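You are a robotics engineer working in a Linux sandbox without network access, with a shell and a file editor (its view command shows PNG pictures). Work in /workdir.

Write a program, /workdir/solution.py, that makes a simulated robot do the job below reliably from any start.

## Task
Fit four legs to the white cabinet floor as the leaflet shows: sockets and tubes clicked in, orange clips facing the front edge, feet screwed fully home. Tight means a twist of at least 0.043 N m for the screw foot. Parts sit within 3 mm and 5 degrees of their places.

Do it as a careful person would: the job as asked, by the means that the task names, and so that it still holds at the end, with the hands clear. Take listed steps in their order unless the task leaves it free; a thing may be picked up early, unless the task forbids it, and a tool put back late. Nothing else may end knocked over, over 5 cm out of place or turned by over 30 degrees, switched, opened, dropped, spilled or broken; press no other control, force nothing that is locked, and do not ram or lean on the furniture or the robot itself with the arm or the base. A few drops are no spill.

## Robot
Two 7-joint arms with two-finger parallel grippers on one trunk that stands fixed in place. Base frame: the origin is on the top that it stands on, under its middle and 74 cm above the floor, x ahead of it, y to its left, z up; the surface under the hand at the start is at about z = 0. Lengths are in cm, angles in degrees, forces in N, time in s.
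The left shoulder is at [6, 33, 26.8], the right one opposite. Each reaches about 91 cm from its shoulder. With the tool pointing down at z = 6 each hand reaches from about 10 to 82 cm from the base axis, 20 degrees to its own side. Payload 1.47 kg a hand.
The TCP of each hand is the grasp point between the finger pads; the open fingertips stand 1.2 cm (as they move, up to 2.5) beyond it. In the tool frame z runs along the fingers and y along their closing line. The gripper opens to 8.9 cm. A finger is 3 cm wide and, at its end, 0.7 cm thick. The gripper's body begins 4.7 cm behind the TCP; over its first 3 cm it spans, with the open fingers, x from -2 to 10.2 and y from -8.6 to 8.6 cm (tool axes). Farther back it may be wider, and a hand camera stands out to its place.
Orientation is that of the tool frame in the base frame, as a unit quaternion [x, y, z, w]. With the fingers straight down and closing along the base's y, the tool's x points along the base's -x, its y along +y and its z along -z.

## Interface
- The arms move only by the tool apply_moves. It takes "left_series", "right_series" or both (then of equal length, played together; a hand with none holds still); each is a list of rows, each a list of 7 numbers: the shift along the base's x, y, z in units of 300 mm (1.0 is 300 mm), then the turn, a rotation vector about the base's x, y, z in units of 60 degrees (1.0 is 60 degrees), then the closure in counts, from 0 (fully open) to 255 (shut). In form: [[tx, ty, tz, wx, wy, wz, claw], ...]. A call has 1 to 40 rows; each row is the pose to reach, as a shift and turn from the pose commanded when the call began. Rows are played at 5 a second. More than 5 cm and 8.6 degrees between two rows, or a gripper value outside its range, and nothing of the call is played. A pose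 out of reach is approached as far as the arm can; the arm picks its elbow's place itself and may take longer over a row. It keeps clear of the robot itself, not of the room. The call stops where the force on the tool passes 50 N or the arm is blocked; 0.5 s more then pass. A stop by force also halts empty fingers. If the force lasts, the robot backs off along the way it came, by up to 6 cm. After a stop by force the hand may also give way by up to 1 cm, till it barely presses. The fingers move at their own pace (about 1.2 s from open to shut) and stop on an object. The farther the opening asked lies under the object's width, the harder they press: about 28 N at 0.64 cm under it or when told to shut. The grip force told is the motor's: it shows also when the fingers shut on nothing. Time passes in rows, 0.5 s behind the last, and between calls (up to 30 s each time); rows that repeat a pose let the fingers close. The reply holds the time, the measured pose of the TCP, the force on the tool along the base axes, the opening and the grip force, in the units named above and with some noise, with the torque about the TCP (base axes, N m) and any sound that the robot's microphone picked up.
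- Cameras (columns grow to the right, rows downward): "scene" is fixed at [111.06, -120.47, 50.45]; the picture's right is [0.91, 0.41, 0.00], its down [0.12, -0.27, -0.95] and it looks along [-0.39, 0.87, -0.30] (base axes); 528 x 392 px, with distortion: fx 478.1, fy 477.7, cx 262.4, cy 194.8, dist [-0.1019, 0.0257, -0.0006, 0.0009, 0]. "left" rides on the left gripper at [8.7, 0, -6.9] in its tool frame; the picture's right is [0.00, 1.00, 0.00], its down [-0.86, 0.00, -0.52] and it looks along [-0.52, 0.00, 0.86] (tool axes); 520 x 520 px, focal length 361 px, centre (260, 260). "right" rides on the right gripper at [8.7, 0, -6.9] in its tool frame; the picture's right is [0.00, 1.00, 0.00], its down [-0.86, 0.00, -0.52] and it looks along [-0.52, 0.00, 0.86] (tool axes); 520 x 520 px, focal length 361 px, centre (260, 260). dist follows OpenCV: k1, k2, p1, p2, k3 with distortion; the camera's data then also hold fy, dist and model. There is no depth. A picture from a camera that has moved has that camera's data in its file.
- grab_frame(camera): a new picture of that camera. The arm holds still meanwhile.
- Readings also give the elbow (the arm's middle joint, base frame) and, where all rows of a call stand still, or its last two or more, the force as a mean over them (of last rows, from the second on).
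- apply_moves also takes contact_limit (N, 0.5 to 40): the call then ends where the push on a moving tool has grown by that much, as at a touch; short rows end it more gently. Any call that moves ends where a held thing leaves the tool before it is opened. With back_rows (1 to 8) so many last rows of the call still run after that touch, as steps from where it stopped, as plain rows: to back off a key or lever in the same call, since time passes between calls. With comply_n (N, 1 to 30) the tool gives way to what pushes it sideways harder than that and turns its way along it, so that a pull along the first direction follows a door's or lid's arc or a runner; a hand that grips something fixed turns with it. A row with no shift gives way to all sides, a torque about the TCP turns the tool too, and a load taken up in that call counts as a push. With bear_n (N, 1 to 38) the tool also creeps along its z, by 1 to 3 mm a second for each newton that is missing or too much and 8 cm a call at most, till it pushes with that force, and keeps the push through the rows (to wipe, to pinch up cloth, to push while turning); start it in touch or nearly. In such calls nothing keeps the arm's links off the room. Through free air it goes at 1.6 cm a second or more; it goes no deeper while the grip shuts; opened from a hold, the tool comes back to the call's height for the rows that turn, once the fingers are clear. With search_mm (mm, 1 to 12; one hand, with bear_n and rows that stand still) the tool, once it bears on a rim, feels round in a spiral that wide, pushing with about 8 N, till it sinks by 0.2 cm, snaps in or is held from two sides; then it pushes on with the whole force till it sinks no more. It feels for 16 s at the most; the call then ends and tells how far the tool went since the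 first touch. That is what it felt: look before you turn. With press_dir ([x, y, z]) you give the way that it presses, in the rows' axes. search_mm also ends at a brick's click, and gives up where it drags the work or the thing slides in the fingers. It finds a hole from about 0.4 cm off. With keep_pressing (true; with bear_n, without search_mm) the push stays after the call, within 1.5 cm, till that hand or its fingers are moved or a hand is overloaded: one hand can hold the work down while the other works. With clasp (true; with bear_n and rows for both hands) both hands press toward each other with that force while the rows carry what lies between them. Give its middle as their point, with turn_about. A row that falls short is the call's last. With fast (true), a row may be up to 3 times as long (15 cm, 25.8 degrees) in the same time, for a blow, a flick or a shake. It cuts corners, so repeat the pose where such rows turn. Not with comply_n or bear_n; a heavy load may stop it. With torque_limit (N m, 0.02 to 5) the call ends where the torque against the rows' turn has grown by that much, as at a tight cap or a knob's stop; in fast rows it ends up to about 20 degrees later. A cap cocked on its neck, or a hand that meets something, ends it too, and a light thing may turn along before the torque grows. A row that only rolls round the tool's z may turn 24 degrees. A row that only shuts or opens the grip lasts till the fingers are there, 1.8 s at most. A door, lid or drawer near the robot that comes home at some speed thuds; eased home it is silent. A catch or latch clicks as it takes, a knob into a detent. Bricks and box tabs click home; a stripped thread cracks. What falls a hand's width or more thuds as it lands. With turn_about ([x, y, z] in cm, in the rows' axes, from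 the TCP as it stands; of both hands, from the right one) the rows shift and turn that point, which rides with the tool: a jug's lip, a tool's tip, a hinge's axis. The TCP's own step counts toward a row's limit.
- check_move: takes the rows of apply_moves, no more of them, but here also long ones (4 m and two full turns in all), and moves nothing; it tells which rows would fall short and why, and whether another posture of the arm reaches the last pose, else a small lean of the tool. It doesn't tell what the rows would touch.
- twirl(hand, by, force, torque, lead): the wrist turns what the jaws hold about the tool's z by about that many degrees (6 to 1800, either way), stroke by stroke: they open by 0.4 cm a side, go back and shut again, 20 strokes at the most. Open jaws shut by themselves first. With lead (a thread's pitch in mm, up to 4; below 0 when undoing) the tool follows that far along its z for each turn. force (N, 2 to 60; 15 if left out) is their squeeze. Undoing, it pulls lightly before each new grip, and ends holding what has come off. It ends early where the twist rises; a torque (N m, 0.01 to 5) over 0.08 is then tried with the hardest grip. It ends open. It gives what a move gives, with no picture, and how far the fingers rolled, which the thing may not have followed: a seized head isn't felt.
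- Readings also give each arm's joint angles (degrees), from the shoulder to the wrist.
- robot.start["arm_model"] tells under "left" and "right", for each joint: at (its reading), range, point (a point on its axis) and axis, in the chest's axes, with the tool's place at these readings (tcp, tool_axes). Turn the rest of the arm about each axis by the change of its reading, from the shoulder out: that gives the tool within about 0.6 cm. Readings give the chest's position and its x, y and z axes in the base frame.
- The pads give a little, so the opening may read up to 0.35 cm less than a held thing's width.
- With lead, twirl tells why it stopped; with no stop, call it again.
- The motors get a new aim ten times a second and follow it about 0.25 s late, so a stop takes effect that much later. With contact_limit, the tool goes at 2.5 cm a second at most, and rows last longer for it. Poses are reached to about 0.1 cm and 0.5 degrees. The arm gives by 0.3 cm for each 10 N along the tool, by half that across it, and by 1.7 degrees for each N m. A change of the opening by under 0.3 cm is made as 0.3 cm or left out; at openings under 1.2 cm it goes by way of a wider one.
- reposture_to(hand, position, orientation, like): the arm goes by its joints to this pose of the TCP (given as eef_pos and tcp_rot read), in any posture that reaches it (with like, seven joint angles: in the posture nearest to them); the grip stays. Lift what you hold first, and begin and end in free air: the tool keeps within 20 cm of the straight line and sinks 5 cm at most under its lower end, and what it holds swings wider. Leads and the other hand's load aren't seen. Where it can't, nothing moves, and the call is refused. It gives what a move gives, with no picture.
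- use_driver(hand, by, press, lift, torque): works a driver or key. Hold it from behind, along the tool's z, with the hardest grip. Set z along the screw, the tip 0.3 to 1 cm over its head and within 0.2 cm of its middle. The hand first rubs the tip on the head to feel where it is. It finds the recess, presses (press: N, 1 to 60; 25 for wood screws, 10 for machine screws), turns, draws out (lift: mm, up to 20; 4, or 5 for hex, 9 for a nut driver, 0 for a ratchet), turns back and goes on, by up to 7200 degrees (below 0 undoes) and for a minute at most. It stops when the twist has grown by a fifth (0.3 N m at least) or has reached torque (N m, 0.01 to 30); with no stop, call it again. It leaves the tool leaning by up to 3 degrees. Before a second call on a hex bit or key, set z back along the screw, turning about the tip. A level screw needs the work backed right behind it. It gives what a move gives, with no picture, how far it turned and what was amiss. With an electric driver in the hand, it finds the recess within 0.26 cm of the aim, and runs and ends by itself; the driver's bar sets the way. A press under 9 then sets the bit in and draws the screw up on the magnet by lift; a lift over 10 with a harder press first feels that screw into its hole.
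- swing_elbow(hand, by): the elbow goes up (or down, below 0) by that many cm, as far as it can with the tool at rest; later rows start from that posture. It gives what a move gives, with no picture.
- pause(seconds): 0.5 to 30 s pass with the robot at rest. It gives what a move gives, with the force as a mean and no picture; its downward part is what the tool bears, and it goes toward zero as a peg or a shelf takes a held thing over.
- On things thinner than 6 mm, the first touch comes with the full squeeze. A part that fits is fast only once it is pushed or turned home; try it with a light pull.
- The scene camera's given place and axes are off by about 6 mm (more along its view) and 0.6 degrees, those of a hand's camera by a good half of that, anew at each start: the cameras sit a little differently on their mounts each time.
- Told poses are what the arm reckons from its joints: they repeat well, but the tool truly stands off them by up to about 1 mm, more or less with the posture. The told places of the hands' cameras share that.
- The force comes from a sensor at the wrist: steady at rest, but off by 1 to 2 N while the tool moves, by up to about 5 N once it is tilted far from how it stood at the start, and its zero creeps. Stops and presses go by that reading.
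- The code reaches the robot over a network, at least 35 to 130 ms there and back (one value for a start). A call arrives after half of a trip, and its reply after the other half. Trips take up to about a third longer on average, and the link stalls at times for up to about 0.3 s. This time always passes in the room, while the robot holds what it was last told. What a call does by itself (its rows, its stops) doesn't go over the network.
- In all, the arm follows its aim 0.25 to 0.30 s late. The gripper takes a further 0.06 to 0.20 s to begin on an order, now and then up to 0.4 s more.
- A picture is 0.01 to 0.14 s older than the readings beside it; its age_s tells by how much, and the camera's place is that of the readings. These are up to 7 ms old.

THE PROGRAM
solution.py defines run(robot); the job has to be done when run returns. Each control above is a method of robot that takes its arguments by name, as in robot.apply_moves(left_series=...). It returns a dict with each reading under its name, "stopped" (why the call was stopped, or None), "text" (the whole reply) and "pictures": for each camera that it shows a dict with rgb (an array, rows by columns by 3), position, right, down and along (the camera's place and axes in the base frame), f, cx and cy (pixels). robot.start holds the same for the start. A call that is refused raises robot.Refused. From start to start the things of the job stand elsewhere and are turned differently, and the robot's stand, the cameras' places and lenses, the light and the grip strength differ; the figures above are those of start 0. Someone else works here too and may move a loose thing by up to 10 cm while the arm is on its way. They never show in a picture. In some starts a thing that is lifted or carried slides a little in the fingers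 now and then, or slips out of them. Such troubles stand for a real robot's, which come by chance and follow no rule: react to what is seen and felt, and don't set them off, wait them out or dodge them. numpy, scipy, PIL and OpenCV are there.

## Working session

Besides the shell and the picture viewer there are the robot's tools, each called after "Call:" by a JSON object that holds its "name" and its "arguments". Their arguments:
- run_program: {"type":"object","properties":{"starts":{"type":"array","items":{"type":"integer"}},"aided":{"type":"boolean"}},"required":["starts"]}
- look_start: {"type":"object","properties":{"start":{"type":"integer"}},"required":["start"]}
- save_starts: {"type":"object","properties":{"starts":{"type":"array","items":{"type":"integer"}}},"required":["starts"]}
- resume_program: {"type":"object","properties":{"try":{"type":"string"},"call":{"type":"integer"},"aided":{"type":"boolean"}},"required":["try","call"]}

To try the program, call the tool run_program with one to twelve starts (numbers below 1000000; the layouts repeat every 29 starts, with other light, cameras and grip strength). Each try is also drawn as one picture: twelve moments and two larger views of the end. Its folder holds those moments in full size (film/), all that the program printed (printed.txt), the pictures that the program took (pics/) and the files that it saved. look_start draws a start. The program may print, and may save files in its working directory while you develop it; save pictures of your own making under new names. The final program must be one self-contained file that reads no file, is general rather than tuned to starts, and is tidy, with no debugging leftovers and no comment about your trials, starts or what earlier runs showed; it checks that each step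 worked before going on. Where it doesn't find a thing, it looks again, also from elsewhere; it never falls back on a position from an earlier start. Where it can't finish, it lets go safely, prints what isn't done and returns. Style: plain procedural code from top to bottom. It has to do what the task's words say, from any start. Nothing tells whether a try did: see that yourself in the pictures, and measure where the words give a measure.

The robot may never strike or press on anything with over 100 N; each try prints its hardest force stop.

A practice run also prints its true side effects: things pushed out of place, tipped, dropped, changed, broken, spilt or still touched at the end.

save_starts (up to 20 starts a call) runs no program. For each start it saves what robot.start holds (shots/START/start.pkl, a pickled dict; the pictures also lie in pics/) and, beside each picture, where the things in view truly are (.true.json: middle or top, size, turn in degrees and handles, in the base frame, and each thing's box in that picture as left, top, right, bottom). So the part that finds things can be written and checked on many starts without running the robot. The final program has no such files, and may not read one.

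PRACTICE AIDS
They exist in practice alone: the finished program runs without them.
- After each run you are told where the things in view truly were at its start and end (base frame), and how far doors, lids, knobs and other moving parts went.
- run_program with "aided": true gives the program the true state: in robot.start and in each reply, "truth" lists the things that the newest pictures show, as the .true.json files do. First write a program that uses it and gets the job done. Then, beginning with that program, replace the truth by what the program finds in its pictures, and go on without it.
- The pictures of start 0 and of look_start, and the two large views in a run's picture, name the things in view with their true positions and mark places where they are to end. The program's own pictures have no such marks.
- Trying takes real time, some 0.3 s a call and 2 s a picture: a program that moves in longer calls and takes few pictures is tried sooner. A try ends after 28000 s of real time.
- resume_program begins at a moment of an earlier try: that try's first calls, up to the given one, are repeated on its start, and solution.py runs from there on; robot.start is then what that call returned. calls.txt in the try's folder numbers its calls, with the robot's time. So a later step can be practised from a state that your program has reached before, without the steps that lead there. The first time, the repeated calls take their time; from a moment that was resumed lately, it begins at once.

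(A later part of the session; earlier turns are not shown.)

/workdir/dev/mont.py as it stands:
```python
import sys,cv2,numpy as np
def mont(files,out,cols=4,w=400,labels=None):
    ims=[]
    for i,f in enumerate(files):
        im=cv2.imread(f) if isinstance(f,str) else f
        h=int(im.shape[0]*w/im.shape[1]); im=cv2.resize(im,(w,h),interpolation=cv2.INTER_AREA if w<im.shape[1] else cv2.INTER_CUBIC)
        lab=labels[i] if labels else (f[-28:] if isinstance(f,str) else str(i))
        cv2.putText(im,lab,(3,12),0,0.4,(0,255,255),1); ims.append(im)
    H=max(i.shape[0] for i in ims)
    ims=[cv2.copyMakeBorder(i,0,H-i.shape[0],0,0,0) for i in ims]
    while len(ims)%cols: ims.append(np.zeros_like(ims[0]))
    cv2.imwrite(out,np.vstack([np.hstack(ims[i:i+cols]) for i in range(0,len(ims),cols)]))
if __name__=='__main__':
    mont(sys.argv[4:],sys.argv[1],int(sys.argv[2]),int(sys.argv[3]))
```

```bash
cd /workdir; cat src/c_parts.py src/d_motion.py
```

```text
# ---------------------------------------------------------------- finding parts

# Points of each part on which the middle of its patch in a picture may fall.
ANCHORS = {"socket": [(0, 0, -0.6), (0, 0, 1.2)], "tube": [(0, 0, -1.2), (0, 0, 1.2), (0, 0, 3.4)],
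           "clip": [(0, 0, 0), (2.4, 0, 0)], "foot": [(0, 0, 2.0)]}


def pixels_per_cm(view, point):
    return view.focal / max((point[:3] - view.camera[:3, 3]) @ view.camera[:3, 2], 5.0)


def narrowing(reach):
    """Search widths in pixels for the rounds of a fit."""
    return [max(3, int(reach * share)) for share in (1, 1, 0.7, 0.45, 0.3, 0.15, 0, 0)]


def blobs(view, colour):
    """Pixels at which a patch of the colour, about as large as a part, has its middle."""
    scale = pixels_per_cm(view, cast(view, view.centre * [1, 0.7], BOARD_TOP))
    paint = view.colours[colour].copy()
    if colour == "orange":
        paint = cv2.dilate(paint, np.ones((int(0.6 * scale),) * 2))
    if colour == "grey":
        paint *= ramp(view.rgb.mean(axis=2), 0.98, 0.85)
    for finger in view.fingers:
        cv2.fillConvexPoly(paint, hull(view, finger)[1].astype(np.int32), 0.0)
    paint = cv2.resize(paint, None, fx=0.25, fy=0.25, interpolation=cv2.INTER_AREA)
    peak = cv2.GaussianBlur(paint, (0, 0), 0.35 * scale) - cv2.GaussianBlur(paint, (0, 0), 0.8 * scale)
    rows, columns = np.nonzero((peak == cv2.dilate(peak, np.ones((5, 5)))) & (peak > 0.09))
    return [np.array([4 * columns[i] + 1.5, 4 * rows[i] + 1.5]) for i in np.argsort(-peak[rows, columns])]


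def filled(view, kind, pose, floor):
    """How much of the part's body shows its colour."""
    points = np.vstack([0.85 * piece + 0.15 * piece.mean(axis=0) for piece in solid(kind, pose)])
    if kind == "clip":
        points = carry(pose, np.vstack([drum(1.85, 0.5, 0.5), box((2.4, 3.3), (-0.3, 0.3), (0.4,))]))
    return coverage(view, COLOUR[kind], points[points[:, 2] > (floor or 0) - 0.3])


def fit_loose(view, kind, guess, covers=()):
    """Fit a loose part that rests at the guess's tilt.  Gives its pose and a score from 0 to 1."""
    upright = lean(guess) < 10
    floor = BOARD_TOP if upright and kind != "clip" else None
    spin = 40 if kind == "clip" or 10 < lean(guess) < 170 else 0
    reaches = narrowing(1.4 * pixels_per_cm(view, guess[:, 3]))
    pose, score = fit(part_edges(view, kind, floor, covers), guess, [3, 3, 0.5, 0.3, 0.3, spin], reaches)
    base = pose[2, 3] - STORED[kind] + BOARD_TOP if floor else underside(kind, pose)
    return pose, score * filled(view, kind, pose, floor) * (-0.8 < base < BOARD_TOP + 0.8)


def find_parts(view, kind, tilts=(0,), covers=()):
    """The loose parts of a kind that the view shows at these tilts, as (pose, score), best first."""
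    found = []
    for pixel in blobs(view, COLOUR[kind])[:14]:
        spot = cast(view, pixel, BOARD_TOP)
        if not 25 < spot[0] < 85 or not in_sight(view, pixel[None], covers)[0]:
            continue
        for tilt in tilts:
            turns = range(0, 360, 45) if kind == "clip" or 0 < tilt < 180 else (0,)
            for heading, anchor in itertools.product(turns, ANCHORS[kind]):
                guess = frame((0, 0, 0), heading, tilt)
                guess[2, 3] = STORED[kind] if tilt == 0 and kind != "clip" else 1.4 - underside(kind, guess)
                anchor = carry(guess, anchor)
                guess[:2, 3] = (cast(view, pixel, anchor[2]) - anchor)[:2]
                found.append(fit_loose(view, kind, guess, covers))
    distinct = []
    for pose, score in sorted(found, key=lambda entry: -entry[1]):
        if score > 0.55 and all(apart(pose[:, 3], other[:, 3]) > 3 for other, _ in distinct):
            distinct.append((pose, score))
    return distinct


def fit_held(view, kind, expected, covers):
    """Where a held part sits, as its pose in the tool's frame, or None.  It may have slid or turned."""
    measure = part_edges(view, kind, None, covers)
    axes = view.tool[:3, :3]
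    spin = 10 if kind == "clip" else 0
    best, best_score = None, 0.4
    for tilt, tilt_slack in ((0, 0), (0, 4), (15, 6), (-15, 6), (35, 6), (-35, 6)):
        for along, down in itertools.product((0, 1, -1), (0, 1)):
            guess = nudge(view.tool @ expected, np.array([along, 0, down, 0, tilt, 0]), axes)
            pose, score = fit(measure, guess, [0.5, 0.1, 0.5, 0, tilt_slack, spin], narrowing(16), axes)
            if score > best_score + 0.04:
                best, best_score = pose, score
        if tilt_slack and best_score > 0.75:
            break
    return None if best is None else np.linalg.inv(view.tool) @ best


# ---------------------------------------------------------------- moving the hands

HANDS = ("left", "right")
SIDE = {"left": 1, "right": -1}
FULL_OPENING = 8.9
TRAVEL = 21.0           # TCP height at which a held part clears everything in the work area
TWIST = 122.0           # how far the wrist is rolled to either side of its middle for a stroke
REACH = 69.2            # farthest a leg may stand from the shoulder


class Setback(Exception):
    """A step did not work out; its text says how."""


def tool_frame(position, heading, tilt=0.0):
    """Tool pose with the camera towards heading and the fingers swung that way from straight down by tilt."""
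    return frame(position, heading, -tilt) @ np.diag([1.0, -1, -1, 1])


def tool_pose(job, hand):
    pose = np.eye(4)
    pose[:3, :3] = Rotation.from_quat(job.reading[hand + "_tcp_rot"]).as_matrix()
    pose[:3, 3] = job.reading[hand + "_eef_pos"]
    return pose


def opening(job, hand):
    return job.reading[hand + "_opening"]


def outward(job, hand, point):
    """The heading at which the wrist is in the middle of its roll, with the TCP over this point."""
    return bearing(point[:2] - job.shoulder[hand][:2])


def tool_heading(pose):
    return bearing(pose[:, 1]) + 90


def twist(job, hand, pose):
    return wrap(tool_heading(pose) - outward(job, hand, pose[:, 3]))


def present_twist(job, hand):
    joint = SIDE[hand] * job.reading[hand + "_joint angles"][6]
    return joint + wrap(twist(job, hand, tool_pose(job, hand)) - joint)


def row(job, hand, shift=(0, 0, 0), turn=(0, 0, 0)):
    closure = float(np.clip(255 * (1 - job.width[hand] / FULL_OPENING), 0, 255))
    return [float(v) / 30 for v in shift] + [float(v) / 60 for v in turn] + [closure]


def play(job, hand, rows, **options):
    reply = job.robot.apply_moves(**{hand + "_series": rows}, **options)
    job.reading.update(reply)
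    if "left the tool" in (reply["stopped"] or ""):
        raise Setback("the part slipped out of the fingers")
    return reply


def grip(job, hand, width):
    job.width[hand] = width
    play(job, hand, [row(job, hand)])
    return opening(job, hand)


def path(job, hand, goal, step):
    """Poses from the present one to the goal, on a straight line, with the wrist kept inside its roll."""
    start = tool_pose(job, hand)
    turn = (twist(job, hand, goal) + outward(job, hand, goal[:, 3])
            - present_twist(job, hand) - outward(job, hand, start[:, 3]))
    turned = nudge(start, np.array([0, 0, 0, 0, 0, turn]))
    swing = Rotation.from_matrix(turned[:3, :3].T @ goal[:3, :3]).as_rotvec(degrees=True)
    shift = goal[:3, 3] - start[:3, 3]
    count = int(max(np.linalg.norm(shift) / step, (abs(turn) + np.linalg.norm(swing)) / 8)) + 1
    return [nudge(start @ nudge(np.eye(4), share * np.r_[0, 0, 0, swing]), share * np.r_[shift, 0, 0, turn])
            for share in np.arange(1, count + 1) / count]


def rows_to(job, hand, poses):
    now = tool_pose(job, hand)
    return [row(job, hand, pose[:3, 3] - now[:3, 3],
                Rotation.from_matrix(pose[:3, :3] @ now[:3, :3].T).as_rotvec(degrees=True)) for pose in poses]


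def move(job, hand, goal, guard=None):
    """Take the tool to a pose.  With a guard (N) it goes slowly, and gives False if it touches something."""
    poses = path(job, hand, goal, 1.0 if guard else 3.5)
    for first in range(0, len(poses), 20):
        options = {"contact_limit": guard} if guard else {}
        stopped = play(job, hand, rows_to(job, hand, poses[first:first + 20]), **options)["stopped"]
        if stopped and guard:
            return False
        if stopped:
            raise Setback(f"the {hand} arm was stopped: {stopped}")
    if np.linalg.norm(tool_pose(job, hand)[:3, 3] - goal[:3, 3]) > 1.0:
        raise Setback(f"the {hand} arm fell short of its aim")
    return True


def settle(job, hand, goal):
    """Work off what the last move left of the way to the goal."""
    for _ in range(3):
        if apart(tool_pose(job, hand)[:, 3], goal[:, 3]) < 0.04:
            break
        move(job, hand, goal)


def lifted(pose, by):
    return nudge(pose, np.array([0, 0, by, 0, 0, 0]))


def rise(job, hand, height=TRAVEL):
    """Go straight up; near the end of its reach the arm draws in on the last part of the way."""
    pose = tool_pose(job, hand)
    if pose[2, 3] > height - 0.5:
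        return
    if apart(pose[:, 3], job.shoulder[hand]) > REACH - 2 and height > 19:
        pose = lifted(pose, max(0.0, 19 - pose[2, 3]))
        move(job, hand, pose)
        pose[:2, 3] += 0.06 * (job.shoulder[hand] - pose[:3, 3])[:2]
    move(job, hand, lifted(pose, height - pose[2, 3]))


def travel(job, hand, goal):
    """Go to a pose from above, after the other hand has made room."""
    if job.working != hand:
        park(job, job.working)
        job.working = hand
    if apart(tool_pose(job, hand)[:, 3], goal[:, 3]) > 4 or abs(twist(job, hand, goal) - present_twist(job, hand)) > 20:
        rise(job, hand)
        move(job, hand, lifted(goal, max(0.0, TRAVEL - goal[2, 3])))
    if np.linalg.norm(tool_pose(job, hand)[:3, 3] - goal[:3, 3]) > 0.2:
        move(job, hand, goal)


def park(job, hand):
    place = job.shoulder[hand] * [1, 1, 0] + [34, 10 * SIDE[hand], 30]
    rise(job, hand, 25)
    move(job, hand, tool_frame(place, outward(job, hand, place)))


def bear(job, hand, force, rows=8):
    """Push along the fingers with this force, giving way to the sides."""
    return play(job, hand, [row(job, hand)] * rows, bear_n=force, comply_n=1)


def look(job, hand):
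    picture = job.robot.grab_frame(camera=hand)["pictures"][hand]
    tool = tool_pose(job, hand)
    if hand not in job.mount:
        told = np.eye(4)
        told[:3] = np.column_stack([picture[key] for key in ("right", "down", "along", "position")])
        job.mount[hand] = np.linalg.inv(tool) @ told
    return make_view(picture, tool, opening(job, hand), job.mount[hand], job.white[hand])
```

```bash
cd /workdir; cat src/e_job.py dev/shim.py
```

```text
# ---------------------------------------------------------------- keeping track of the work

def place_of(job, leg, kind):
    """The pose that a part has when it is fitted to this leg."""
    return frame((*carry(job.panel, HOLES[leg])[:2], HOME[kind]), bearing(job.panel[:, 0]))


def built(job, legs=range(4), kinds=SHAPE):
    """The convex pieces of what is fitted so far."""
    return [piece for leg in legs for kind in job.fitted[leg] if kind in kinds
            for piece in solid(kind, place_of(job, leg, kind))]


def open_holes(job):
    return [leg for leg in range(4) if not job.fitted[leg]]


def overview(job, hand, x, y):
    """A picture from high above this point of the table."""
    job.width[hand] = FULL_OPENING
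    travel(job, hand, tool_frame((x - 5, y, 36), 0, 20))
    return look(job, hand)


def locate_panel(job, hand):
    """Find the panel from above.  Gives the view that showed it."""
    for x, y in ((55, -8), (60, 2), (60, -18), (48, -8), (50, 12), (50, -28)):
        if abs(y - job.shoulder[hand][1]) < 55:
            view = overview(job, hand, x, y)
            panel = find_panel(view, (), open_holes(job))
            if panel is not None:
                job.panel = panel
                return view
    raise Setback("the cabinet floor was not found")


def calibrate(job, hand):
    """Learn the camera's white and its true place on the hand from views of the panel."""
    views = [locate_panel(job, hand)]
    face = project(views[0], carry(job.panel, box(np.linspace(-12, 9, 8), np.linspace(-17, 17, 12), (0,))))
    job.white[hand] = job.white[hand] * np.percentile(sample(views[0].rgb, face[in_sight(views[0], face)]), 75, axis=0)
    corner = min(carry(job.panel, 0.7 * HOLES), key=lambda point: apart(point, job.shoulder[hand]))
    for height, roll in ((24, 0), (24, -110), (12, -110), (12, 0), (12, 110), (24, 110)):
        goal = tool_frame((*corner[:2], height), outward(job, hand, corner) + roll)
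        move(job, hand, goal)
        views.append(look(job, hand))
    mount, panel, score = solve_mount(views, job.mount[hand], job.panel)
    if score < 0.8:
        raise Setback(f"the {hand} camera's views of the cabinet floor do not agree")
    job.mount[hand], job.panel = mount, panel


def share_legs(job):
    """Give each hand one front and one back leg, so that the longest reach is as short as it can be."""
    shares = [front + back for front in itertools.permutations(HANDS) for back in itertools.permutations(HANDS)]
    job.hand_for = min(shares, key=lambda hands: sorted(
        (-np.inf, *(apart(place_of(job, leg, "tube")[:, 3], job.shoulder[hands[leg]]) for leg in range(4))))[::-1])


def see_leg(job, view, leg, covers=()):
    """Bring the panel's pose up to date from a close view of a leg.  Gives the leg's axis as (x, y)."""
    before = job.panel
    rim = panel_edges(view, [*covers, *built(job)], open_holes(job))
    body = built(job, [leg], ("socket", "tube"))
    hiding = [*covers, *built(job, [leg], ("clip", "foot"))]

    def measure_leg(panel, reach):
        if not body:
            return edges(view, "hole", *outline(view, [carry(panel, drum(HOLE_RADIUS, 0, 0) + HOLES[leg])]), reach, covers)
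        return edges(view, "black", *outline(view, [carry(panel @ np.linalg.inv(before), piece) for piece in body]),
                     reach, hiding)

    def measure_all(panel, reach):
        return tuple(np.concatenate(pair) for pair in zip(rim(panel, reach), measure_leg(panel, reach)))

    panel, score = max((fit(measure_all, before, [2, 2, 0, 0, 0, 4], narrowing(reach)) for reach in (10, 40)),
                       key=lambda result: result[1])
    local, local_score = fit(measure_leg, panel, [0.2, 0.2, 0, 0, 0, 0], (4, 3, 3))
    if score < 0.6 or local_score < 0.5:
        job.lost = True
        raise Setback("the leg's place is not where it was")
    job.panel = panel
    return carry(local, HOLES[leg])[:2]


# ---------------------------------------------------------------- taking a part

GRIP_HEIGHT = {"socket": 2.2, "tube": 3.3, "clip": 2.1, "foot": 2.9}        # TCP above the part's middle
GRIP_WIDTH = {"socket": 4.08, "tube": 3.2, "clip": 4.08, "foot": 5.08}
CLEARANCE = 2.1         # by how much the fingers are opened beyond that


def loose_parts(job, hand, view, kind, tilts=(0,)):
    legs = carry(job.panel, HOLES)
    return [pose for pose, _ in find_parts(view, kind, tilts, built(job))
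            if apart(pose[:, 3], job.shoulder[hand]) < REACH + 1
            and all(apart(pose[:, 3], legs[leg]) > 3 for leg in range(4) if job.fitted[leg])]


def search(job, hand, kind):
    """Look over the hand's side of the table for a loose part.  Gives its pose, or None."""
    beside = job.shoulder[hand][1]
    for x, y in ((55, beside - 8), (55, beside - 25 * SIDE[hand] - 8), (45, beside - 8), (64, beside - 8)):
        parts = loose_parts(job, hand, overview(job, hand, x, y), kind)
        if parts:
            return min(parts, key=lambda pose: apart(pose[:, 3], job.shoulder[hand]))
    return None


def grasp_for(job, hand, kind, part, leg):
    """The tool pose that takes an upright part.  A clip is taken across its ring, clear of its plate."""
    point = part[:3, 3] + [0, 0, GRIP_HEIGHT[kind]]
    if kind != "clip":
        return tool_frame(point, outward(job, hand, point))
    place = lifted(place_of(job, leg, kind), GRIP_HEIGHT[kind])
    turn = min((0, 180), key=lambda turn: max(
        abs(twist(job, hand, tool_frame(pose[:3, 3], bearing(pose[:, 0]) + turn))) for pose in (part, place)))
    return tool_frame(point, bearing(part[:, 0]) + turn)


def take(job, hand, kind, part, leg):
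    """Grip an upright part, looking again on the way down.  Gives its pose in the tool's frame."""
    job.width[hand] = GRIP_WIDTH[kind] + CLEARANCE
    heights = [8.0, 3.4]
    for _ in range(8):
        grasp = grasp_for(job, hand, kind, part, leg)
        travel(job, hand, lifted(grasp, heights[0]))
        seen = loose_parts(job, hand, look(job, hand), kind)
        nearest = min(seen, key=lambda pose: apart(pose[:, 3], part[:, 3]), default=None)
        if nearest is None:
            raise Setback(f"the {kind} is no longer where it was")
        heights = [8.0, 3.4] if apart(nearest[:, 3], part[:, 3]) > 1.5 else heights[1:]
        part = nearest
        if not heights:
            break
    grasp = grasp_for(job, hand, kind, part, leg)
    move(job, hand, lifted(grasp, 3.4))
    if not move(job, hand, grasp, guard=7):
        raise Setback(f"a finger met something beside the {kind}")
    if abs(grip(job, hand, 0) - GRIP_WIDTH[kind]) > 0.3:
        raise Setback(f"the fingers did not close on the {kind}")
    held = np.linalg.inv(grasp) @ frame(part[:3, 3], bearing(part[:, 0]))
    rise(job, hand)
    return held


# ---------------------------------------------------------------- fitting a part

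ENTRY = {"socket": 4.0, "tube": 9.3, "clip": 11.6, "foot": 13.3}    # height of its middle where it first touches
RESTING = {"socket": 3.7, "tube": 6.7, "clip": 5.7, "foot": 11.0}   # the same once it has slid in
LOOKOUT = {"socket": 9.3, "tube": 14.7, "clip": 18.2, "foot": 16.1}  # the same for a clear view of the place


def aim(job, hand, kind, held, axis, height):
    """The tool pose that holds the part upright over an axis, with its middle at a height."""
    heading = bearing(job.panel[:, 0]) + CLIP_LEAD if kind == "clip" else 0.0
    goal = frame((*axis, height), heading) @ np.linalg.inv(held)
    if kind != "clip":
        goal = frame((*axis, height), outward(job, hand, axis) - tool_heading(goal)) @ np.linalg.inv(held)
    return goal


def insert(job, hand, kind, held, leg):
    """Line the held part up with its place by sight and let it slide in.  Gives its pose in the tool's frame."""
    for _ in range(3):
        lookout = aim(job, hand, kind, held, place_of(job, leg, kind)[:2, 3], LOOKOUT[kind])
        travel(job, hand, nudge(lookout, np.array([-2.5, 0, 0, 0, 0, 0]), lookout[:3, :3]))
        if abs(opening(job, hand) - GRIP_WIDTH[kind]) > 0.5:
            raise Setback(f"the {kind} is no longer held properly")
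        view = look(job, hand)
        seen = fit_held(view, kind, held, built(job) if COLOUR[kind] == "black" else ())
        held = held if seen is None else seen
        axis = see_leg(job, view, leg, solid(kind, view.tool @ held))
        above = aim(job, hand, kind, held, axis, ENTRY[kind] + 0.4)
        move(job, hand, lifted(above, 1.6))
        if move(job, hand, above, guard=7):
            settle(job, hand, above)
            if slide_in(job, hand, kind, held):
                return held
        move(job, hand, lifted(tool_pose(job, hand), 3))
    raise Setback(f"the {kind} would not go in")


def slide_in(job, hand, kind, held):
    """Lower the part with a light push and click it home if it is of that sort.  Gives whether it went in."""
    height = np.inf
    for _ in range(5):
        bear(job, hand, 5, 30 if kind == "clip" else 14)
        before, height = height, (tool_pose(job, hand) @ held)[2, 3]
        if height < RESTING[kind] + 0.2 or height > before - 0.1:
            break
    if height > RESTING[kind] + 0.5:
        return False
    if kind in ("socket", "tube"):
        return any("snap" in bear(job, hand, force)["text"] for force in (12, 18, 22, 25, 28))
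    return True


def let_go(job, hand, kind):
    grip(job, hand, GRIP_WIDTH[kind] + CLEARANCE)


def draw_panel_near(job, hand):
    """With a clicked-in socket as the handle, draw its corner of the panel into the hand's reach."""
    start = tool_pose(job, hand)
    way = (job.shoulder[hand] - start[:3, 3]) * [1, 1, 0]
    shift = way * min(4.0, np.linalg.norm(way) - REACH + 0.7) / np.linalg.norm(way)
    bear(job, hand, 2)
    move(job, hand, nudge(tool_pose(job, hand), np.r_[shift, 0, 0, 0]), guard=15)
    job.lost = True


# ---------------------------------------------------------------- clips and feet

CLIP_LEAD = 1.0         # tightening the foot can only turn a clip clockwise, so it is set this far the other way


def clip_error(job, hand, leg):
    """Look at a fitted clip.  Gives the leg's axis and by how much the clip is turned from the front."""
    place = place_of(job, leg, "clip")
    middle = outward(job, hand, place[:, 3])
    heading = middle + np.clip(wrap(bearing(place[:, 0]) - middle), -TWIST, TWIST)
    travel(job, hand, tool_frame((*place[:2, 3], 17.5), heading))
    view = look(job, hand)
    axis = see_leg(job, view, leg)
    return axis, clip_turn(job, view, leg, axis)


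def clip_turn(job, view, leg, axis):
    tube = [np.maximum(piece, [-np.inf, -np.inf, HOME["clip"] + 0.7]) for piece in built(job, [leg], ("tube", "foot"))]
    front = bearing(job.panel[:, 0])
    measure = part_edges(view, "clip", None, tube)
    pose, score = max((fit(measure, frame((*axis, HOME["clip"]), front + turn), [0.1, 0.1, 0.3, 0, 0, 20], narrowing(12))
                       for turn in range(-60, 61, 20)), key=lambda result: result[1])
    if score < 0.5 or abs(pose[2, 3] - HOME["clip"]) > 0.5:
        raise Setback("the clip is not seen resting on its socket")
    return wrap(bearing(pose[:, 0]) - front)


def face_clip(job, hand, leg, aim_at, tolerance):
    """Turn a fitted clip to the front, if need be, by closing the fingers on the ends of its plate."""
    for _ in range(6):
        axis, error = clip_error(job, hand, leg)
        if abs(error - aim_at) < tolerance:
            return
        heading = bearing(job.panel[:, 0]) + error + np.clip(aim_at - error, -15, 15)
        point = carry(frame((*axis, HOME["clip"] + 2.4), heading), [4.5, 0, 0])
        grasp = min((tool_frame(point, heading + turn) for turn in (0, 180)),
                    key=lambda pose: abs(twist(job, hand, pose)))
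        job.width[hand] = 7.0
        travel(job, hand, lifted(grasp, 8))
        if move(job, hand, grasp, guard=7):
            settle(job, hand, grasp)
            grip(job, hand, 4.05)
            grip(job, hand, 7.0)
        move(job, hand, lifted(grasp, 9))
    raise Setback("a clip does not face the front")


def screw_home(job, hand, leg):
    pass


# ---------------------------------------------------------------- the job

def fit_part(job, kind, leg):
    hand = job.hand_for[leg]
    for _ in range(5):
        try:
            if job.lost:
                locate_panel(job, hand)
                job.lost = False
            part = search(job, hand, kind)
            if part is None:
                raise Setback(f"no loose {kind} was found")
            insert(job, hand, kind, take(job, hand, kind, part, leg), leg)
            if kind == "socket" and apart(tool_pose(job, hand)[:, 3], job.shoulder[hand]) > REACH:
                draw_panel_near(job, hand)
            let_go(job, hand, kind)
            job.fitted[leg].append(kind)
            return
        except Setback as setback:
            print(f"Setback: {setback}.")
            grip(job, hand, FULL_OPENING)
            rise(job, hand)
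    raise Setback(f"the {kind} could not be fitted")


def assemble(job):
    for hand in HANDS:
        park(job, hand)
    for hand in HANDS:
        calibrate(job, hand)
    share_legs(job)
    for kind in SHAPE:
        legs = FRONT_LEGS if kind == "clip" else range(4)
        for leg in sorted(legs, key=lambda leg: job.hand_for[leg] != job.working):
            fit_part(job, kind, leg)
            if kind == "clip":
                face_clip(job, job.hand_for[leg], leg, CLIP_LEAD, 2.0)
            if kind == "foot":
                screw_home(job, job.hand_for[leg], leg)


def run(robot):
    chest = np.array(robot.start["chest position"])
    job = SimpleNamespace(
        robot=robot, reading=dict(robot.start), working=HANDS[0], width=dict.fromkeys(HANDS, FULL_OPENING),
        shoulder={hand: chest + robot.start["arm_model"][hand]["point"][0] for hand in HANDS},
        mount={}, white={hand: np.full(3, 225.0) for hand in HANDS},
        panel=None, lost=False, hand_for=None, fitted=[[] for _ in HOLES])
    try:
        assemble(job)
        print("All four legs are fitted.")
    except Setback as setback:
        print(f"Stopped: {setback}.")
    park(job, job.working)


# ======== practice layer ========
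import pickle as _pk, time as _time, traceback as _tb
_LOG=[]; _F=open('dbg.txt','w'); _ST={'truth':[],'job':None,'n':0}
np.set_printoptions(precision=2,suppress=True,linewidth=200)
def _say(*a):
    j=_ST['job']; print('%4d %6.1f'%(_ST['n'],j.reading['clock'] if j else 0),*a,file=_F,flush=True)
class _Proxy:
    def __init__(s,r): s._r=r; s.start=r.start; s.Refused=r.Refused
    def __getattr__(s,name):
        def call(**kw):
            out=getattr(s._r,name)(**kw); _ST['n']+=1
            if out.get('truth') is not None and name=='grab_frame':
                T=out['truth']; _ST['truth']=T['things'] if isinstance(T,dict) else T
            if name=='grab_frame':
                j=_ST['job']; h=kw['camera']
                _LOG.append(dict(tag=' '.join(f.name for f in _tb.extract_stack()[-5:-2]),n=_ST['n'],h=h,pic=dict(out['pictures'][h]),truth=_ST['truth'],
                    r={k:v for k,v in j.reading.items() if k.startswith(h)},mount=j.mount.get(h),white=j.white[h],panel=j.panel,fitted=[list(f) for f in j.fitted]))
            elif name=='apply_moves':
                h='left' if 'left_series' in kw else 'right'; o={k:v for k,v in kw.items() if 'series' not in k}
                ex=[l for l in out['text'].split('\n') if not l.startswith(('left_','right_','chest','clock')) and 'joints allow' not in l and l]
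                if 'bear_n' in o or 'torque_limit' in o or out['stopped'] or ex:
                    _say('     .',h[0],len(kw[h+'_series']),o,out[h+'_eef_pos'],'F',out[h+'_wrist_force'],'M',out[h+'_moment'],'o',out[h+'_opening'],'q7',out[h+'_joint angles'][6],out['stopped'] or '',ex if not out['stopped'] else '')
            return out
        return call
_KN={'socket':'leg socket','tube':'leg tube','clip':'toe kick clip','foot':'screw foot'}
def _true(kind,p):
    c=[]
    for t in _ST['truth']:
        if t['name']==_KN[kind]:
            q=np.array(t['centre'])-(0.75*frame((0,0,0),t['yaw']-90)[:3,0]*(1 if t.get('tilt',0)<90 else 1) if kind=='clip' else 0)
            c.append((np.linalg.norm(q[:len(p)]-p),q,t))
    return min(c,key=lambda x:x[0])[1:] if c else (np.full(3,np.nan),{})
def _tpanel():
    return next((t for t in _ST['truth'] if 'panel' in t['name']),None)
def _wrap(name,after):
    if name not in globals(): return
    f=globals()[name]
    def g(*a,**k):
        try: out=f(*a,**k)
        except Setback as e:
            _say('!!',name,e); raise
        after(out,*a,**k); return out
    globals()[name]=g
def _a_held(out,view,kind,*a):
    if out is None: _say('!! held none',kind); return
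    P=view.tool@out; q,t=_true(kind,P[:3,3])
    _say('  held',kind,out[:3,3],'lean %.1f'%lean(P),'err',view.tool[:3,:3].T@(P[:3,3]-q),'true tilt',t.get('tilt'),'dyaw %.1f'%wrap(bearing(P[:,0])-t.get('yaw',0)+90) if kind=='clip' else '')
def _a_leg(out,job,view,leg,*a):
    t=_tpanel(); e=''
    if t: e=('panel err',job.panel[:2,3]-t['centre'][:2],'%.1f'%wrap(bearing(job.panel[:,0])-t['yaw']+90),t['centre'],t['yaw'])
    _say('  leg',leg,out,'local',out-carry(job.panel,HOLES[leg])[:2],'err',(out-_true('socket',out)[0][:2]) if job.fitted[leg] else '',*e)
def _a_parts(out,view,kind,*a):
    _say('  found',kind,'z%.0f'%view.tool[2,3],[(str(p[:3,3]),round(lean(p)),round(bearing(p[:,0])),round(s,2),str(p[:3,3]-_true(kind,p[:3,3])[0])) for p,s in out])
def _a_clip(out,job,view,leg,axis):
    q,t=_true('clip',axis); p=_tpanel()
    _say('  clip turn %.1f'%out,'true',wrap(t['yaw']-p['yaw']) if t and p else None,q)
_wrap('fit_held',_a_held); _wrap('see_leg',_a_leg); _wrap('find_parts',_a_parts); _wrap('clip_turn',_a_clip)
_wrap('solve_mount',lambda out,*a:_say('mount',out[0][:3,3],'score %.2f'%out[2]))
_wrap('share_legs',lambda out,job:_say('share',job.hand_for,[round(apart(place_of(job,l,'tube')[:,3],job.shoulder[job.hand_for[l]]),1) for l in range(4)]))
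for _n in ('take','insert','fit_part','face_clip','screw_home','draw_panel_near','stand_up','search'):
    _wrap(_n,(lambda n:lambda out,job,*a,**k:_say('ok',n,[x for x in a if isinstance(x,(str,int))]))(_n))
_assemble=assemble
def assemble(job):
    _ST['job']=job; _assemble(job)
_run=run
def run(robot):
    try: _run(_Proxy(robot))
    finally: _pk.dump(_LOG,open('log.pkl','wb'))
```

View /workdir/start0/pics/000_scene.png

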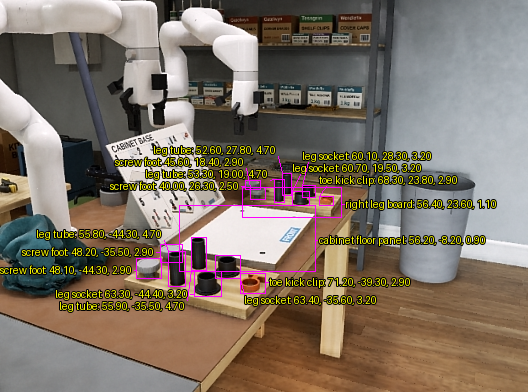

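```bash
cd /workdir; ls dev runs pics | head -120; cat dev/off.py; tail -n 60 runs/014_start7/dbg.txt | cut -c1-260
```

```text
dev:
build.sh
ex1.py
ex2.py
ex3.py
ex4.py
ex5.py
ex6.py
ex7.py
ex8.py
ex9.py
lib0.py
mont.py
off.py
shim.py
stat1.py
t1.py
t10.py
t2.py
t3.py
t4.py
t5.py
t6.py
t7.py
t8.py
t9.py
tab.py
tab2.py
v1.py
v2.py
vis0.py

pics:
m1.png
m2.png

runs:
002_start1
004_start0
005_start0
006_start0
007_start0
008_start0
009_start1
009_start2
009_start3
009_start4
010_start3
011_start1
012_start10
012_start11
012_start12
012_start13
012_start15
012_start17
012_start19
012_start25
012_start32
012_start5
012_start6
012_start8
013_start11
013_start13
013_start15
013_start23
013_start7
013_start8
014_start15
014_start7
import pickle,sys,cv2,numpy as np,glob,time
sys.path.insert(0,'/workdir/dev')
from mont import mont
for _f in sorted(glob.glob('/workdir/src/[a-c]_*.py')): exec(compile(open(_f).read(),_f,'exec'))
np.set_printoptions(precision=2,suppress=True,linewidth=170)
def toolpose(e):
    h=e['h']; T=np.eye(4); T[:3,:3]=Rotation.from_quat(e['r'][h+'_tcp_rot']).as_matrix(); T[:3,3]=e['r'][h+'_eef_pos']; return T
NOM=np.eye(4); NOM[:3,:3]=Rotation.from_euler("ZX",[90,-31.14],degrees=True).as_matrix(); NOM[:3,3]=[8.66,0,-6.96]
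def mk(e,mount=NOM,white=(225,225,225)):
    return make_view(e['pic'],toolpose(e),e['r'][e['h']+'_opening'],mount,white)
def tpanel(e):
    P=[t for t in e['truth'] if 'panel' in t['name']]
    return frame((*P[0]['centre'][:2],1.8),P[0]['yaw']-90) if P else None
def draw(view,found=(),k=2,fingers=True):
    im=cv2.resize(np.clip(view.rgb[:,:,::-1]**0.75*225,0,255).astype(np.uint8),None,fx=k,fy=k,interpolation=cv2.INTER_CUBIC)
    for pts,slope,off,dis in found:
        for q,o,d in zip(project(view,pts),off,dis):
            cv2.circle(im,tuple(np.round(((q+.5)*k-.5)*16).astype(int)),14,(0,255,0) if abs(o)<1.2 and d>.5 else (0,0,255) if d>.5 else (255,0,255),-1,cv2.LINE_AA,4)
    if fingers:
        for f in view.fingers: cv2.polylines(im,[np.round(hull(view,f)[1]*k).astype(np.int32)],True,(255,255,0),1)
    return im

KN={'socket':'leg socket','tube':'leg tube','clip':'toe kick clip','foot':'screw foot'}
def tparts(e,kind):
    out=[]
    for t in e['truth']:
        if t['name']==KN[kind]:
            p=frame(t['centre'],t.get('yaw',0)-90,0)
            if kind=='clip': p[:3,3]-=0.75*p[:3,0]
            out.append((p,t.get('tilt',0)))
    return out
def calib(n):
    L=pickle.load(open(f'/workdir/runs/013_start{n}/log.pkl','rb')); out={}
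    for h in ('left','right'):
        E=[e for e in L if e['h']==h][1:]; v=mk(E[0]); P=find_panel(v)
        w=np.percentile(sample(v.rgb,project(v,carry(P,box(np.linspace(-12,9,8),np.linspace(-17,17,12),(0,))))),75,axis=0)*225
        out[h]=(solve_mount([mk(e,NOM,w) for e in E],NOM,P)[0],w)
    return out
def crop(view,found,ctr,half=70,k=4):
    im=draw(view,found,k); q=(project(view,ctr)*k).astype(int); h=half*k
    im=cv2.copyMakeBorder(im,2*h,2*h,2*h,2*h,0); return im[q[1]+h:q[1]+3*h,q[0]+h:q[0]+3*h].copy()
 339  506.0      . r 5 {} [50.09, -41.06, 36.07] F [0.6, -0.2, 0.4] M [0.04, 0.06, 0.02] o 8.89 q7 -7.2  ['hardest press of base, trunk or arm so far: 39 N']
 340  507.7   found foot z36 [('[ 43.85 -49.54   3.07]', 0, 0, np.float64(0.86), '[0.15 0.06 0.17]')]
 340  507.7 ok search ['right', 'foot']
 341  507.7      . r 6 {} [43.79, -49.58, 20.93] F [0.1, 0.0, 0.2] M [0.01, 0.0, 0.0] o 7.2 q7 3.4  ['hardest press of base, trunk or arm so far: 39 N']
 342  509.7      . r 2 {} [43.82, -49.51, 13.95] F [0.3, -0.1, 0.1] M [0.03, 0.03, 0.0] o 7.2 q7 1.4  ['hardest press of base, trunk or arm so far: 39 N']
 343  510.7   found foot z14 [('[ 43.75 -49.61   2.93]', 0, 0, np.float64(0.94), '[ 0.05 -0.01  0.03]'), ('[ 42.24 -40.92   2.92]', 0, 0, np.float64(0.92), '[ 0.04 -0.02  0.02]')]
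 344  510.7      . r 2 {} [43.73, -49.64, 9.28] F [0.2, -0.3, 0.3] M [0.06, 0.02, 0.0] o 7.2 q7 -0.9  ['hardest press of base, trunk or arm so far: 39 N']
 345  512.0   found foot z9 [('[ 43.7  -49.61   2.87]', 0, 0, np.float64(0.89), '[-0.   -0.01 -0.03]')]
 346  512.0      . r 1 {} [43.68, -49.52, 9.14] F [0.1, -0.1, 0.2] M [0.04, 0.0, 0.0] o 7.2 q7 -0.2  ['hardest press of base, trunk or arm so far: 39 N']
 347  513.0      . r 4 {'contact_limit': 7} [43.71, -49.63, 5.79] F [0.0, 0.0, 0.1] M [0.02, 0.0, 0.0] o 7.2 q7 -3.9  ['hardest press of base, trunk or arm so far: 39 N']
 348  515.0      . r 1 {} [43.76, -49.65, 5.82] F [-0.1, -0.2, 0.3] M [0.04, -0.01, 0.0] o 5.04 q7 -4.0  ['hardest press of base, trunk or arm so far: 39 N']
 349  517.1      . r 5 {} [43.67, -49.63, 20.93] F [0.1, -0.1, 0.0] M [0.04, 0.0, 0.0] o 5.04 q7 3.5  ['hardest press of base, trunk or arm so far: 39 N']
 349  518.7 ok take ['right', 'foot', 1]
 350  518.7      . r 11 {} [64.88, -20.36, 21.03] F [0.1, -0.5, -0.1] M [0.08, -0.01, 0.0] o 5.04 q7 -1.9  ['hardest press of base, trunk or arm so far: 39 N']
 351  521.6      . r 1 {} [64.78, -20.21, 19.0] F [0.2, 0.0, -0.1] M [0.02, 0.01, 0.0] o 5.04 q7 -1.7  ['hardest press of base, trunk or arm so far: 39 N']
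 352  522.5   held foot [-0.1   0.02  2.91] lean 0.3 err [-0.04  0.05  0.01] true tilt 0 
 352  522.5   leg 1 [ 67.19 -19.85] local [0.   0.01] err [-0.01 -0.05] panel err [-0.   -0.03] -0.4 [53.4, -11.0, 0.9] -1.0
 353  522.5      . r 1 {} [67.39, -19.9, 18.32] F [0.4, -0.2, 0.1] M [0.04, 0.03, 0.0] o 5.04 q7 -2.0  ['hardest press of base, trunk or arm so far: 39 N']
 354  523.6      . r 2 {'contact_limit': 7} [67.22, -19.8, 16.47] F [-0.1, -0.2, -0.6] M [0.05, -0.03, 0.01] o 5.04 q7 -2.0  ['hardest press of base, trunk or arm so far: 39 N']
 355  525.0      . r 1 {} [67.2, -19.81, 16.6] F [0.1, -0.4, -0.4] M [0.07, -0.01, 0.0] o 5.04 q7 -2.0  ['hardest press of base, trunk or arm so far: 39 N']
 356  525.8      . r 1 {} [67.38, -19.85, 16.62] F [0.1, -0.4, -0.3] M [0.08, -0.01, 0.0] o 5.04 q7 -1.9  ['hardest press of base, trunk or arm so far: 39 N']
 357  526.6      . r 1 {} [67.31, -19.75, 16.6] F [0.0, -0.3, -0.1] M [0.07, -0.01, 0.0] o 5.04 q7 -1.8  ['hardest press of base, trunk or arm so far: 39 N']
 358  527.4      . r 14 {'bear_n': 5, 'comply_n': 1} [67.3, -19.82, 13.9] F [-2.2, -0.7, 5.2] M [0.06, 0.12, 0.0] o 5.04 q7 -2.0  ['hardest press of base, trunk or arm so far: 39 N']
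 358  530.9 ok insert ['right', 'foot', 1]
 359  530.9      . r 1 {} [67.29, -19.82, 13.9] F [-0.1, -0.1, 0.6] M [0.02, -0.01, 0.01] o 7.2 q7 -2.0  ['hardest press of base, trunk or arm so far: 39 N']
 359  532.8 ok fit_part ['foot', 1]
 359  532.8 ok screw_home ['right', 1]
 360  532.8      . r 3 {} [67.24, -19.81, 20.75] F [0.0, 0.1, -0.1] M [0.0, -0.02, 0.01] o 8.89 q7 -1.7  ['hardest press of base, trunk or arm so far: 39 N']
 361  534.2      . r 9 {} [49.91, -40.97, 35.94] F [0.2, 0.0, -0.2] M [0.02, 0.0, 0.01] o 8.89 q7 -7.8  ['hardest press of base, trunk or arm so far: 39 N']
 362  536.8   found foot z36 []
 363  536.8      . r 8 {} [50.03, -15.98, 36.03] F [0.2, 0.2, 0.3] M [0.01, 0.04, 0.02] o 8.89 q7 25.2  ['hardest press of base, trunk or arm so far: 39 N']
 364  539.2   found foot z36 [('[ 42.25 -40.88   2.89]', 0, 0, np.float64(0.71), '[ 0.05  0.02 -0.01]')]
 364  539.2 ok search ['right', 'foot']
 365  539.2      . r 9 {} [42.27, -41.01, 21.0] F [0.2, -0.1, 0.1] M [0.03, 0.01, 0.0] o 7.2 q7 2.9  ['hardest press of base, trunk or arm so far: 39 N']
 366  542.0      . r 3 {} [42.27, -40.82, 13.8] F [0.1, -0.2, 0.1] M [0.04, 0.0, 0.0] o 7.2 q7 3.3  ['hardest press of base, trunk or arm so far: 39 N']
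 367  543.2   found foot z14 [('[ 42.25 -40.94   2.91]', 0, 0, np.float64(0.94), '[ 0.05 -0.04  0.01]')]
 368  543.2      . r 2 {} [42.23, -40.91, 9.22] F [0.2, -0.2, 0.0] M [0.04, 0.01, 0.0] o 7.2 q7 1.3  ['hardest press of base, trunk or arm so far: 39 N']
 369  544.4   found foot z9 [('[ 42.2  -40.88   2.9 ]', 0, 0, np.float64(0.9), '[-0.    0.02  0.  ]')]
 370  544.4      . r 1 {} [42.15, -40.88, 9.17] F [0.1, 0.0, 0.0] M [0.02, 0.0, 0.0] o 7.2 q7 1.0  ['hardest press of base, trunk or arm so far: 39 N']
 371  545.4      . r 4 {'contact_limit': 7} [42.25, -40.9, 5.85] F [-0.1, -0.2, 0.3] M [0.05, -0.03, 0.01] o 7.2 q7 0.0  ['hardest press of base, trunk or arm so far: 39 N']
 372  547.4      . r 1 {} [42.24, -40.9, 5.85] F [0.0, -0.1, 0.3] M [0.02, -0.02, 0.01] o 5.11 q7 0.0  ['hardest press of base, trunk or arm so far: 39 N']
 373  549.4      . r 5 {} [42.21, -40.92, 20.97] F [0.3, 0.1, -0.2] M [0.0, 0.02, 0.0] o 5.11 q7 4.1  ['hardest press of base, trunk or arm so far: 39 N']
 373  551.0 ok take ['right', 'foot', 3]
 374  551.0      . r 13 {} [65.37, -3.95, 21.01] F [-0.2, 0.1, 0.0] M [0.0, -0.04, 0.0] o 5.11 q7 1.7  ['hardest press of base, trunk or arm so far: 39 N']
 375  555.0      . r 1 {} [65.35, -4.01, 19.05] F [0.0, -0.1, -0.6] M [0.02, -0.02, -0.01] o 5.11 q7 1.7  ['hardest press of base, trunk or arm so far: 39 N']
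 376  556.0   held foot [-0.06  0.    3.  ] lean 0.1 err [-0.02  0.03  0.05] true tilt 0 
 376  556.0   leg 3 [67.64 -2.89] local [-0.    0.01] err [0.04 0.01] panel err [ 0.02 -0.03] -0.5 [53.4, -11.0, 0.9] -1.0
 377  556.0      . r 1 {} [67.72, -2.91, 18.23] F [-0.1, 0.1, -0.8] M [0.0, -0.02, 0.0] o 5.11 q7 1.2  ['hardest press of base, trunk or arm so far: 39 N']
 378  557.3      . r 2 {'contact_limit': 7} [67.7, -2.8, 16.69] F [0.0, -0.1, -0.3] M [0.03, -0.02, 0.0] o 5.11 q7 1.7  ['hardest press of base, trunk or arm so far: 39 N']
 379  559.3      . r 1 {} [67.69, -2.8, 16.68] F [-0.1, -0.1, -0.2] M [0.03, -0.04, 0.0] o 5.11 q7 1.2  ['hardest press of base, trunk or arm so far: 39 N']
 380  560.1      . r 1 {} [67.66, -2.93, 16.68] F [-0.2, 0.2, -0.5] M [-0.02, -0.03, -0.01] o 5.11 q7 1.6  ['hardest press of base, trunk or arm so far: 39 N']
 381  561.1      . r 1 {} [67.75, -2.84, 16.75] F [-0.1, 0.1, -0.2] M [0.0, -0.02, 0.0] o 5.11 q7 1.6  ['hardest press of base, trunk or arm so far: 39 N']
 382  561.9      . r 14 {'bear_n': 5, 'comply_n': 1} [67.69, -2.84, 14.0] F [-0.3, -0.4, 3.6] M [0.11, -0.05, 0.0] o 5.11 q7 1.8  ['hardest press of base, trunk or arm so far: 39 N']
 382  565.3 ok insert ['right', 'foot', 3]
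 383  565.3      . r 1 {} [67.62, -2.91, 13.67] F [-0.1, 0.1, 0.2] M [0.0, -0.03, 0.0] o 7.16 q7 1.6  ['hardest press of base, trunk or arm so far: 39 N']
 383  566.9 ok fit_part ['foot', 3]
 383  566.9 ok screw_home ['right', 3]
 384  566.9      . r 2 {} [67.6, -2.9, 18.98] F [0.1, 0.0, -0.2] M [0.01, 0.0, 0.0] o 7.16 q7 1.4  ['hardest press of base, trunk or arm so far: 39 N']
 385  568.0      . r 3 {} [64.01, -4.7, 25.06] F [0.0, 0.0, 0.0] M [0.03, -0.01, 0.0] o 7.16 q7 1.5  ['hardest press of base, trunk or arm so far: 39 N']
 386  569.3      . r 13 {} [39.87, -43.03, 29.93] F [0.0, 0.4, 0.1] M [-0.04, -0.01, 0.0] o 7.16 q7 5.4  ['hardest press of base, trunk or arm so far: 39 N']
```

```bash
cd /workdir; for f in ex4 ex5; do echo "== $f"; cat dev/$f.py | tail -n 60; done; for r in runs/00[4-8]_start0 runs/011_start1; do echo == $r; wc -l $r/printed.txt; done; tail -n 70 runs/008_start0/printed.txt | cut -c1-200
```

```text
== ex4
def run(robot):
    init(robot); h='right'
    upd(robot.pause(seconds=.5)); S['claw'][h]=cl(5.2)
    H=[65.62,-21.03]
    go(h,H+[16],-180); b2(h,go(h,H+[10.0],-180)); b2(h,grip(h,255))
    for F in (8,12,15,18,21,24):
        r=rel(h,[0,0,0],8,bear_n=F,comply_n=1); b2(h,r,'bear%d'%F)
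        if 'heard' in r['text']: break
    tr(h,H)
    upd(robot.pause(seconds=.5)); b2(h,S['r'])
    for i in range(8):
        r=rel(h,[0,0,.12]); b2(h,r,'up')
        if r[h+'_wrist_force'][2]<-4: break
    tr(h,H)
    b2(h,grip(h,cl(6.2))); go(h,H+[20],-180); tr(h,H)
    F=[48.2,-35.5]
    go(h,F+[16],-90,claw=cl(7.0))
    b2(h,go(h,F+[5.8],-90))
    b2(h,grip(h,255),'grip')
    b2(h,go(h,F+[18],-90),'lift'); tr(h,F)
    go(h,H+[18],-160); b2(h,go(h,H+[17.5],-160)); tr(h,H)
    b2(h,go(h,H+[13],-160,step=.3,contact_limit=3)); tr(h,H)
    for i in range(6):
        r=upd(robot.twirl(hand=h,by=360,lead=3,torque=0.07)); b2(h,r,'twirl'); print(yaw(h)); tr(h,H)
== ex5
def run(robot):
    init(robot); h='right'
    upd(robot.pause(seconds=.5)); grip(h,cl(6.5))
    H=[65.52,-21.05]
    b2(h,go(h,H+[14.0],-160)); b2(h,grip(h,255)); tr(h,H)
    for i in range(7):
        r=upd(robot.twirl(hand=h,by=360,lead=3,torque=0.07)); b2(h,r,'twirl'); print(yaw(h)); tr(h,H)
== runs/004_start0
36 runs/004_start0/printed.txt
== runs/005_start0
61 runs/005_start0/printed.txt
== runs/006_start0
75 runs/006_start0/printed.txt
== runs/007_start0
46 runs/007_start0/printed.txt
== runs/008_start0
24 runs/008_start0/printed.txt
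== runs/011_start1
100 runs/011_start1/printed.txt
 t 147.3 [65.52, -21.09, 14.02] F [0.2, 0.2, -0.4] M [-0.04, 0.02, 0.0] o 6.53 0.1 None []
 t 149.2 [65.52, -21.07, 14.05] F [0.1, 0.4, 0.2] M [-0.06, 0.01, -0.01] o 5.09 27.1 None []
  truth [('cabinet floor panel', [55.9, -7.8, 0.9], 94.0, 0), ('leg socket', [65.5, -21.1, 2.8], 88.0, 0), ('leg tube', [65.5, -21.0, 6.6], 74.0, 0), ('screw foot', [65.5, -21.0, 11.0], -168.0, 0)]
twirl t 169.1 [65.39, -21.18, 13.69] F [0.1, 0.2, -0.6] M [-0.03, 0.02, 0.0] o 7.42 0.1 None ['fingers rolled: 360.0', 'strokes: 3']
20.148799619891918
  truth [('cabinet floor panel', [55.9, -7.8, 0.9], 94.0, 0), ('leg socket', [65.5, -21.1, 2.8], 88.0, 0), ('leg tube', [65.4, -21.1, 6.6], 73.0, 0), ('screw foot', [65.4, -21.1, 10.6], -168.0, 0)]
twirl t 199.4 [65.31, -21.11, 13.37] F [0.6, -0.2, 0.0] M [0.02, 0.09, 0.0] o 7.42 0.0 None ['fingers rolled: 360.0', 'strokes: 3']
19.924189134667813
  truth [('cabinet floor panel', [55.9, -7.8, 0.9], 94.0, 0), ('leg socket', [65.4, -21.1, 2.8], 88.0, 1), ('leg tube', [65.4, -21.0, 6.6], 73.0, 1), ('screw foot', [65.4, -21.0, 10.2], -168.0, 1)]
twirl t 237.7 [65.35, -21.14, 13.02] F [0.3, 0.1, -0.1] M [-0.03, 0.04, 0.0] o 7.52 0.0 the twist at the wrist rose to the torque asked for ['fingers rolled: 311.0', 'strokes: 4', 'stopped: the twist 
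-281.76785906008854
  truth [('cabinet floor panel', [55.9, -7.8, 0.9], 94.0, 0), ('leg socket', [65.5, -21.1, 2.8], 85.0, 1), ('leg tube', [65.4, -21.0, 6.6], 70.0, 1), ('screw foot', [65.4, -21.0, 9.8], -169.0, 1)]
twirl t 250.1 [65.36, -21.14, 13.03] F [0.5, -0.1, -0.4] M [0.01, 0.07, 0.0] o 6.4 0.0 the twist at the wrist rose to the torque asked for ['fingers rolled: 1.0', 'strokes: 2', 'stopped: the twist at 
-285.11325184109194
  truth [('cabinet floor panel', [55.9, -7.8, 0.9], 94.0, 0), ('leg socket', [65.5, -21.1, 2.8], 80.0, 1), ('leg tube', [65.4, -21.0, 6.6], 65.0, 1), ('screw foot', [65.4, -21.0, 9.8], -174.0, 1)]
twirl t 262.5 [65.36, -21.15, 13.05] F [0.0, 0.2, -0.2] M [-0.05, 0.0, -0.01] o 6.4 0.0 the twist at the wrist rose to the torque asked for ['fingers rolled: 1.0', 'strokes: 2', 'stopped: the twist at
-288.3913015923971
  truth [('cabinet floor panel', [55.9, -7.8, 0.9], 94.0, 0), ('leg socket', [65.5, -21.1, 2.8], 76.0, 1), ('leg tube', [65.4, -21.0, 6.6], 61.0, 1), ('screw foot', [65.4, -21.0, 9.8], -178.0, 1)]
twirl t 274.9 [65.36, -21.14, 13.05] F [0.0, 0.2, 0.3] M [-0.05, 0.0, -0.01] o 6.4 0.0 the twist at the wrist rose to the torque asked for ['fingers rolled: 1.0', 'strokes: 2', 'stopped: the twist at 
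-291.7611853441895
  truth [('cabinet floor panel', [55.9, -7.8, 0.9], 94.0, 0), ('leg socket', [65.5, -21.1, 2.8], 71.0, 1), ('leg tube', [65.4, -21.0, 6.6], 56.0, 1), ('screw foot', [65.4, -21.0, 9.8], 177.0, 1)]
twirl t 287.7 [65.36, -21.17, 13.07] F [-0.3, 0.2, 0.2] M [-0.04, -0.04, -0.01] o 7.62 0.1 the twist at the wrist rose to the torque asked for ['fingers rolled: 1.0', 'strokes: 2', 'stopped: the twist
-296.14501056612824
  truth [('cabinet floor panel', [55.9, -7.8, 0.9], 94.0, 0), ('leg socket', [65.5, -21.1, 2.8], 66.0, 0), ('leg tube', [65.4, -21.1, 6.6], 51.0, 0), ('screw foot', [65.4, -21.0, 9.8], 172.0, 0)]
```

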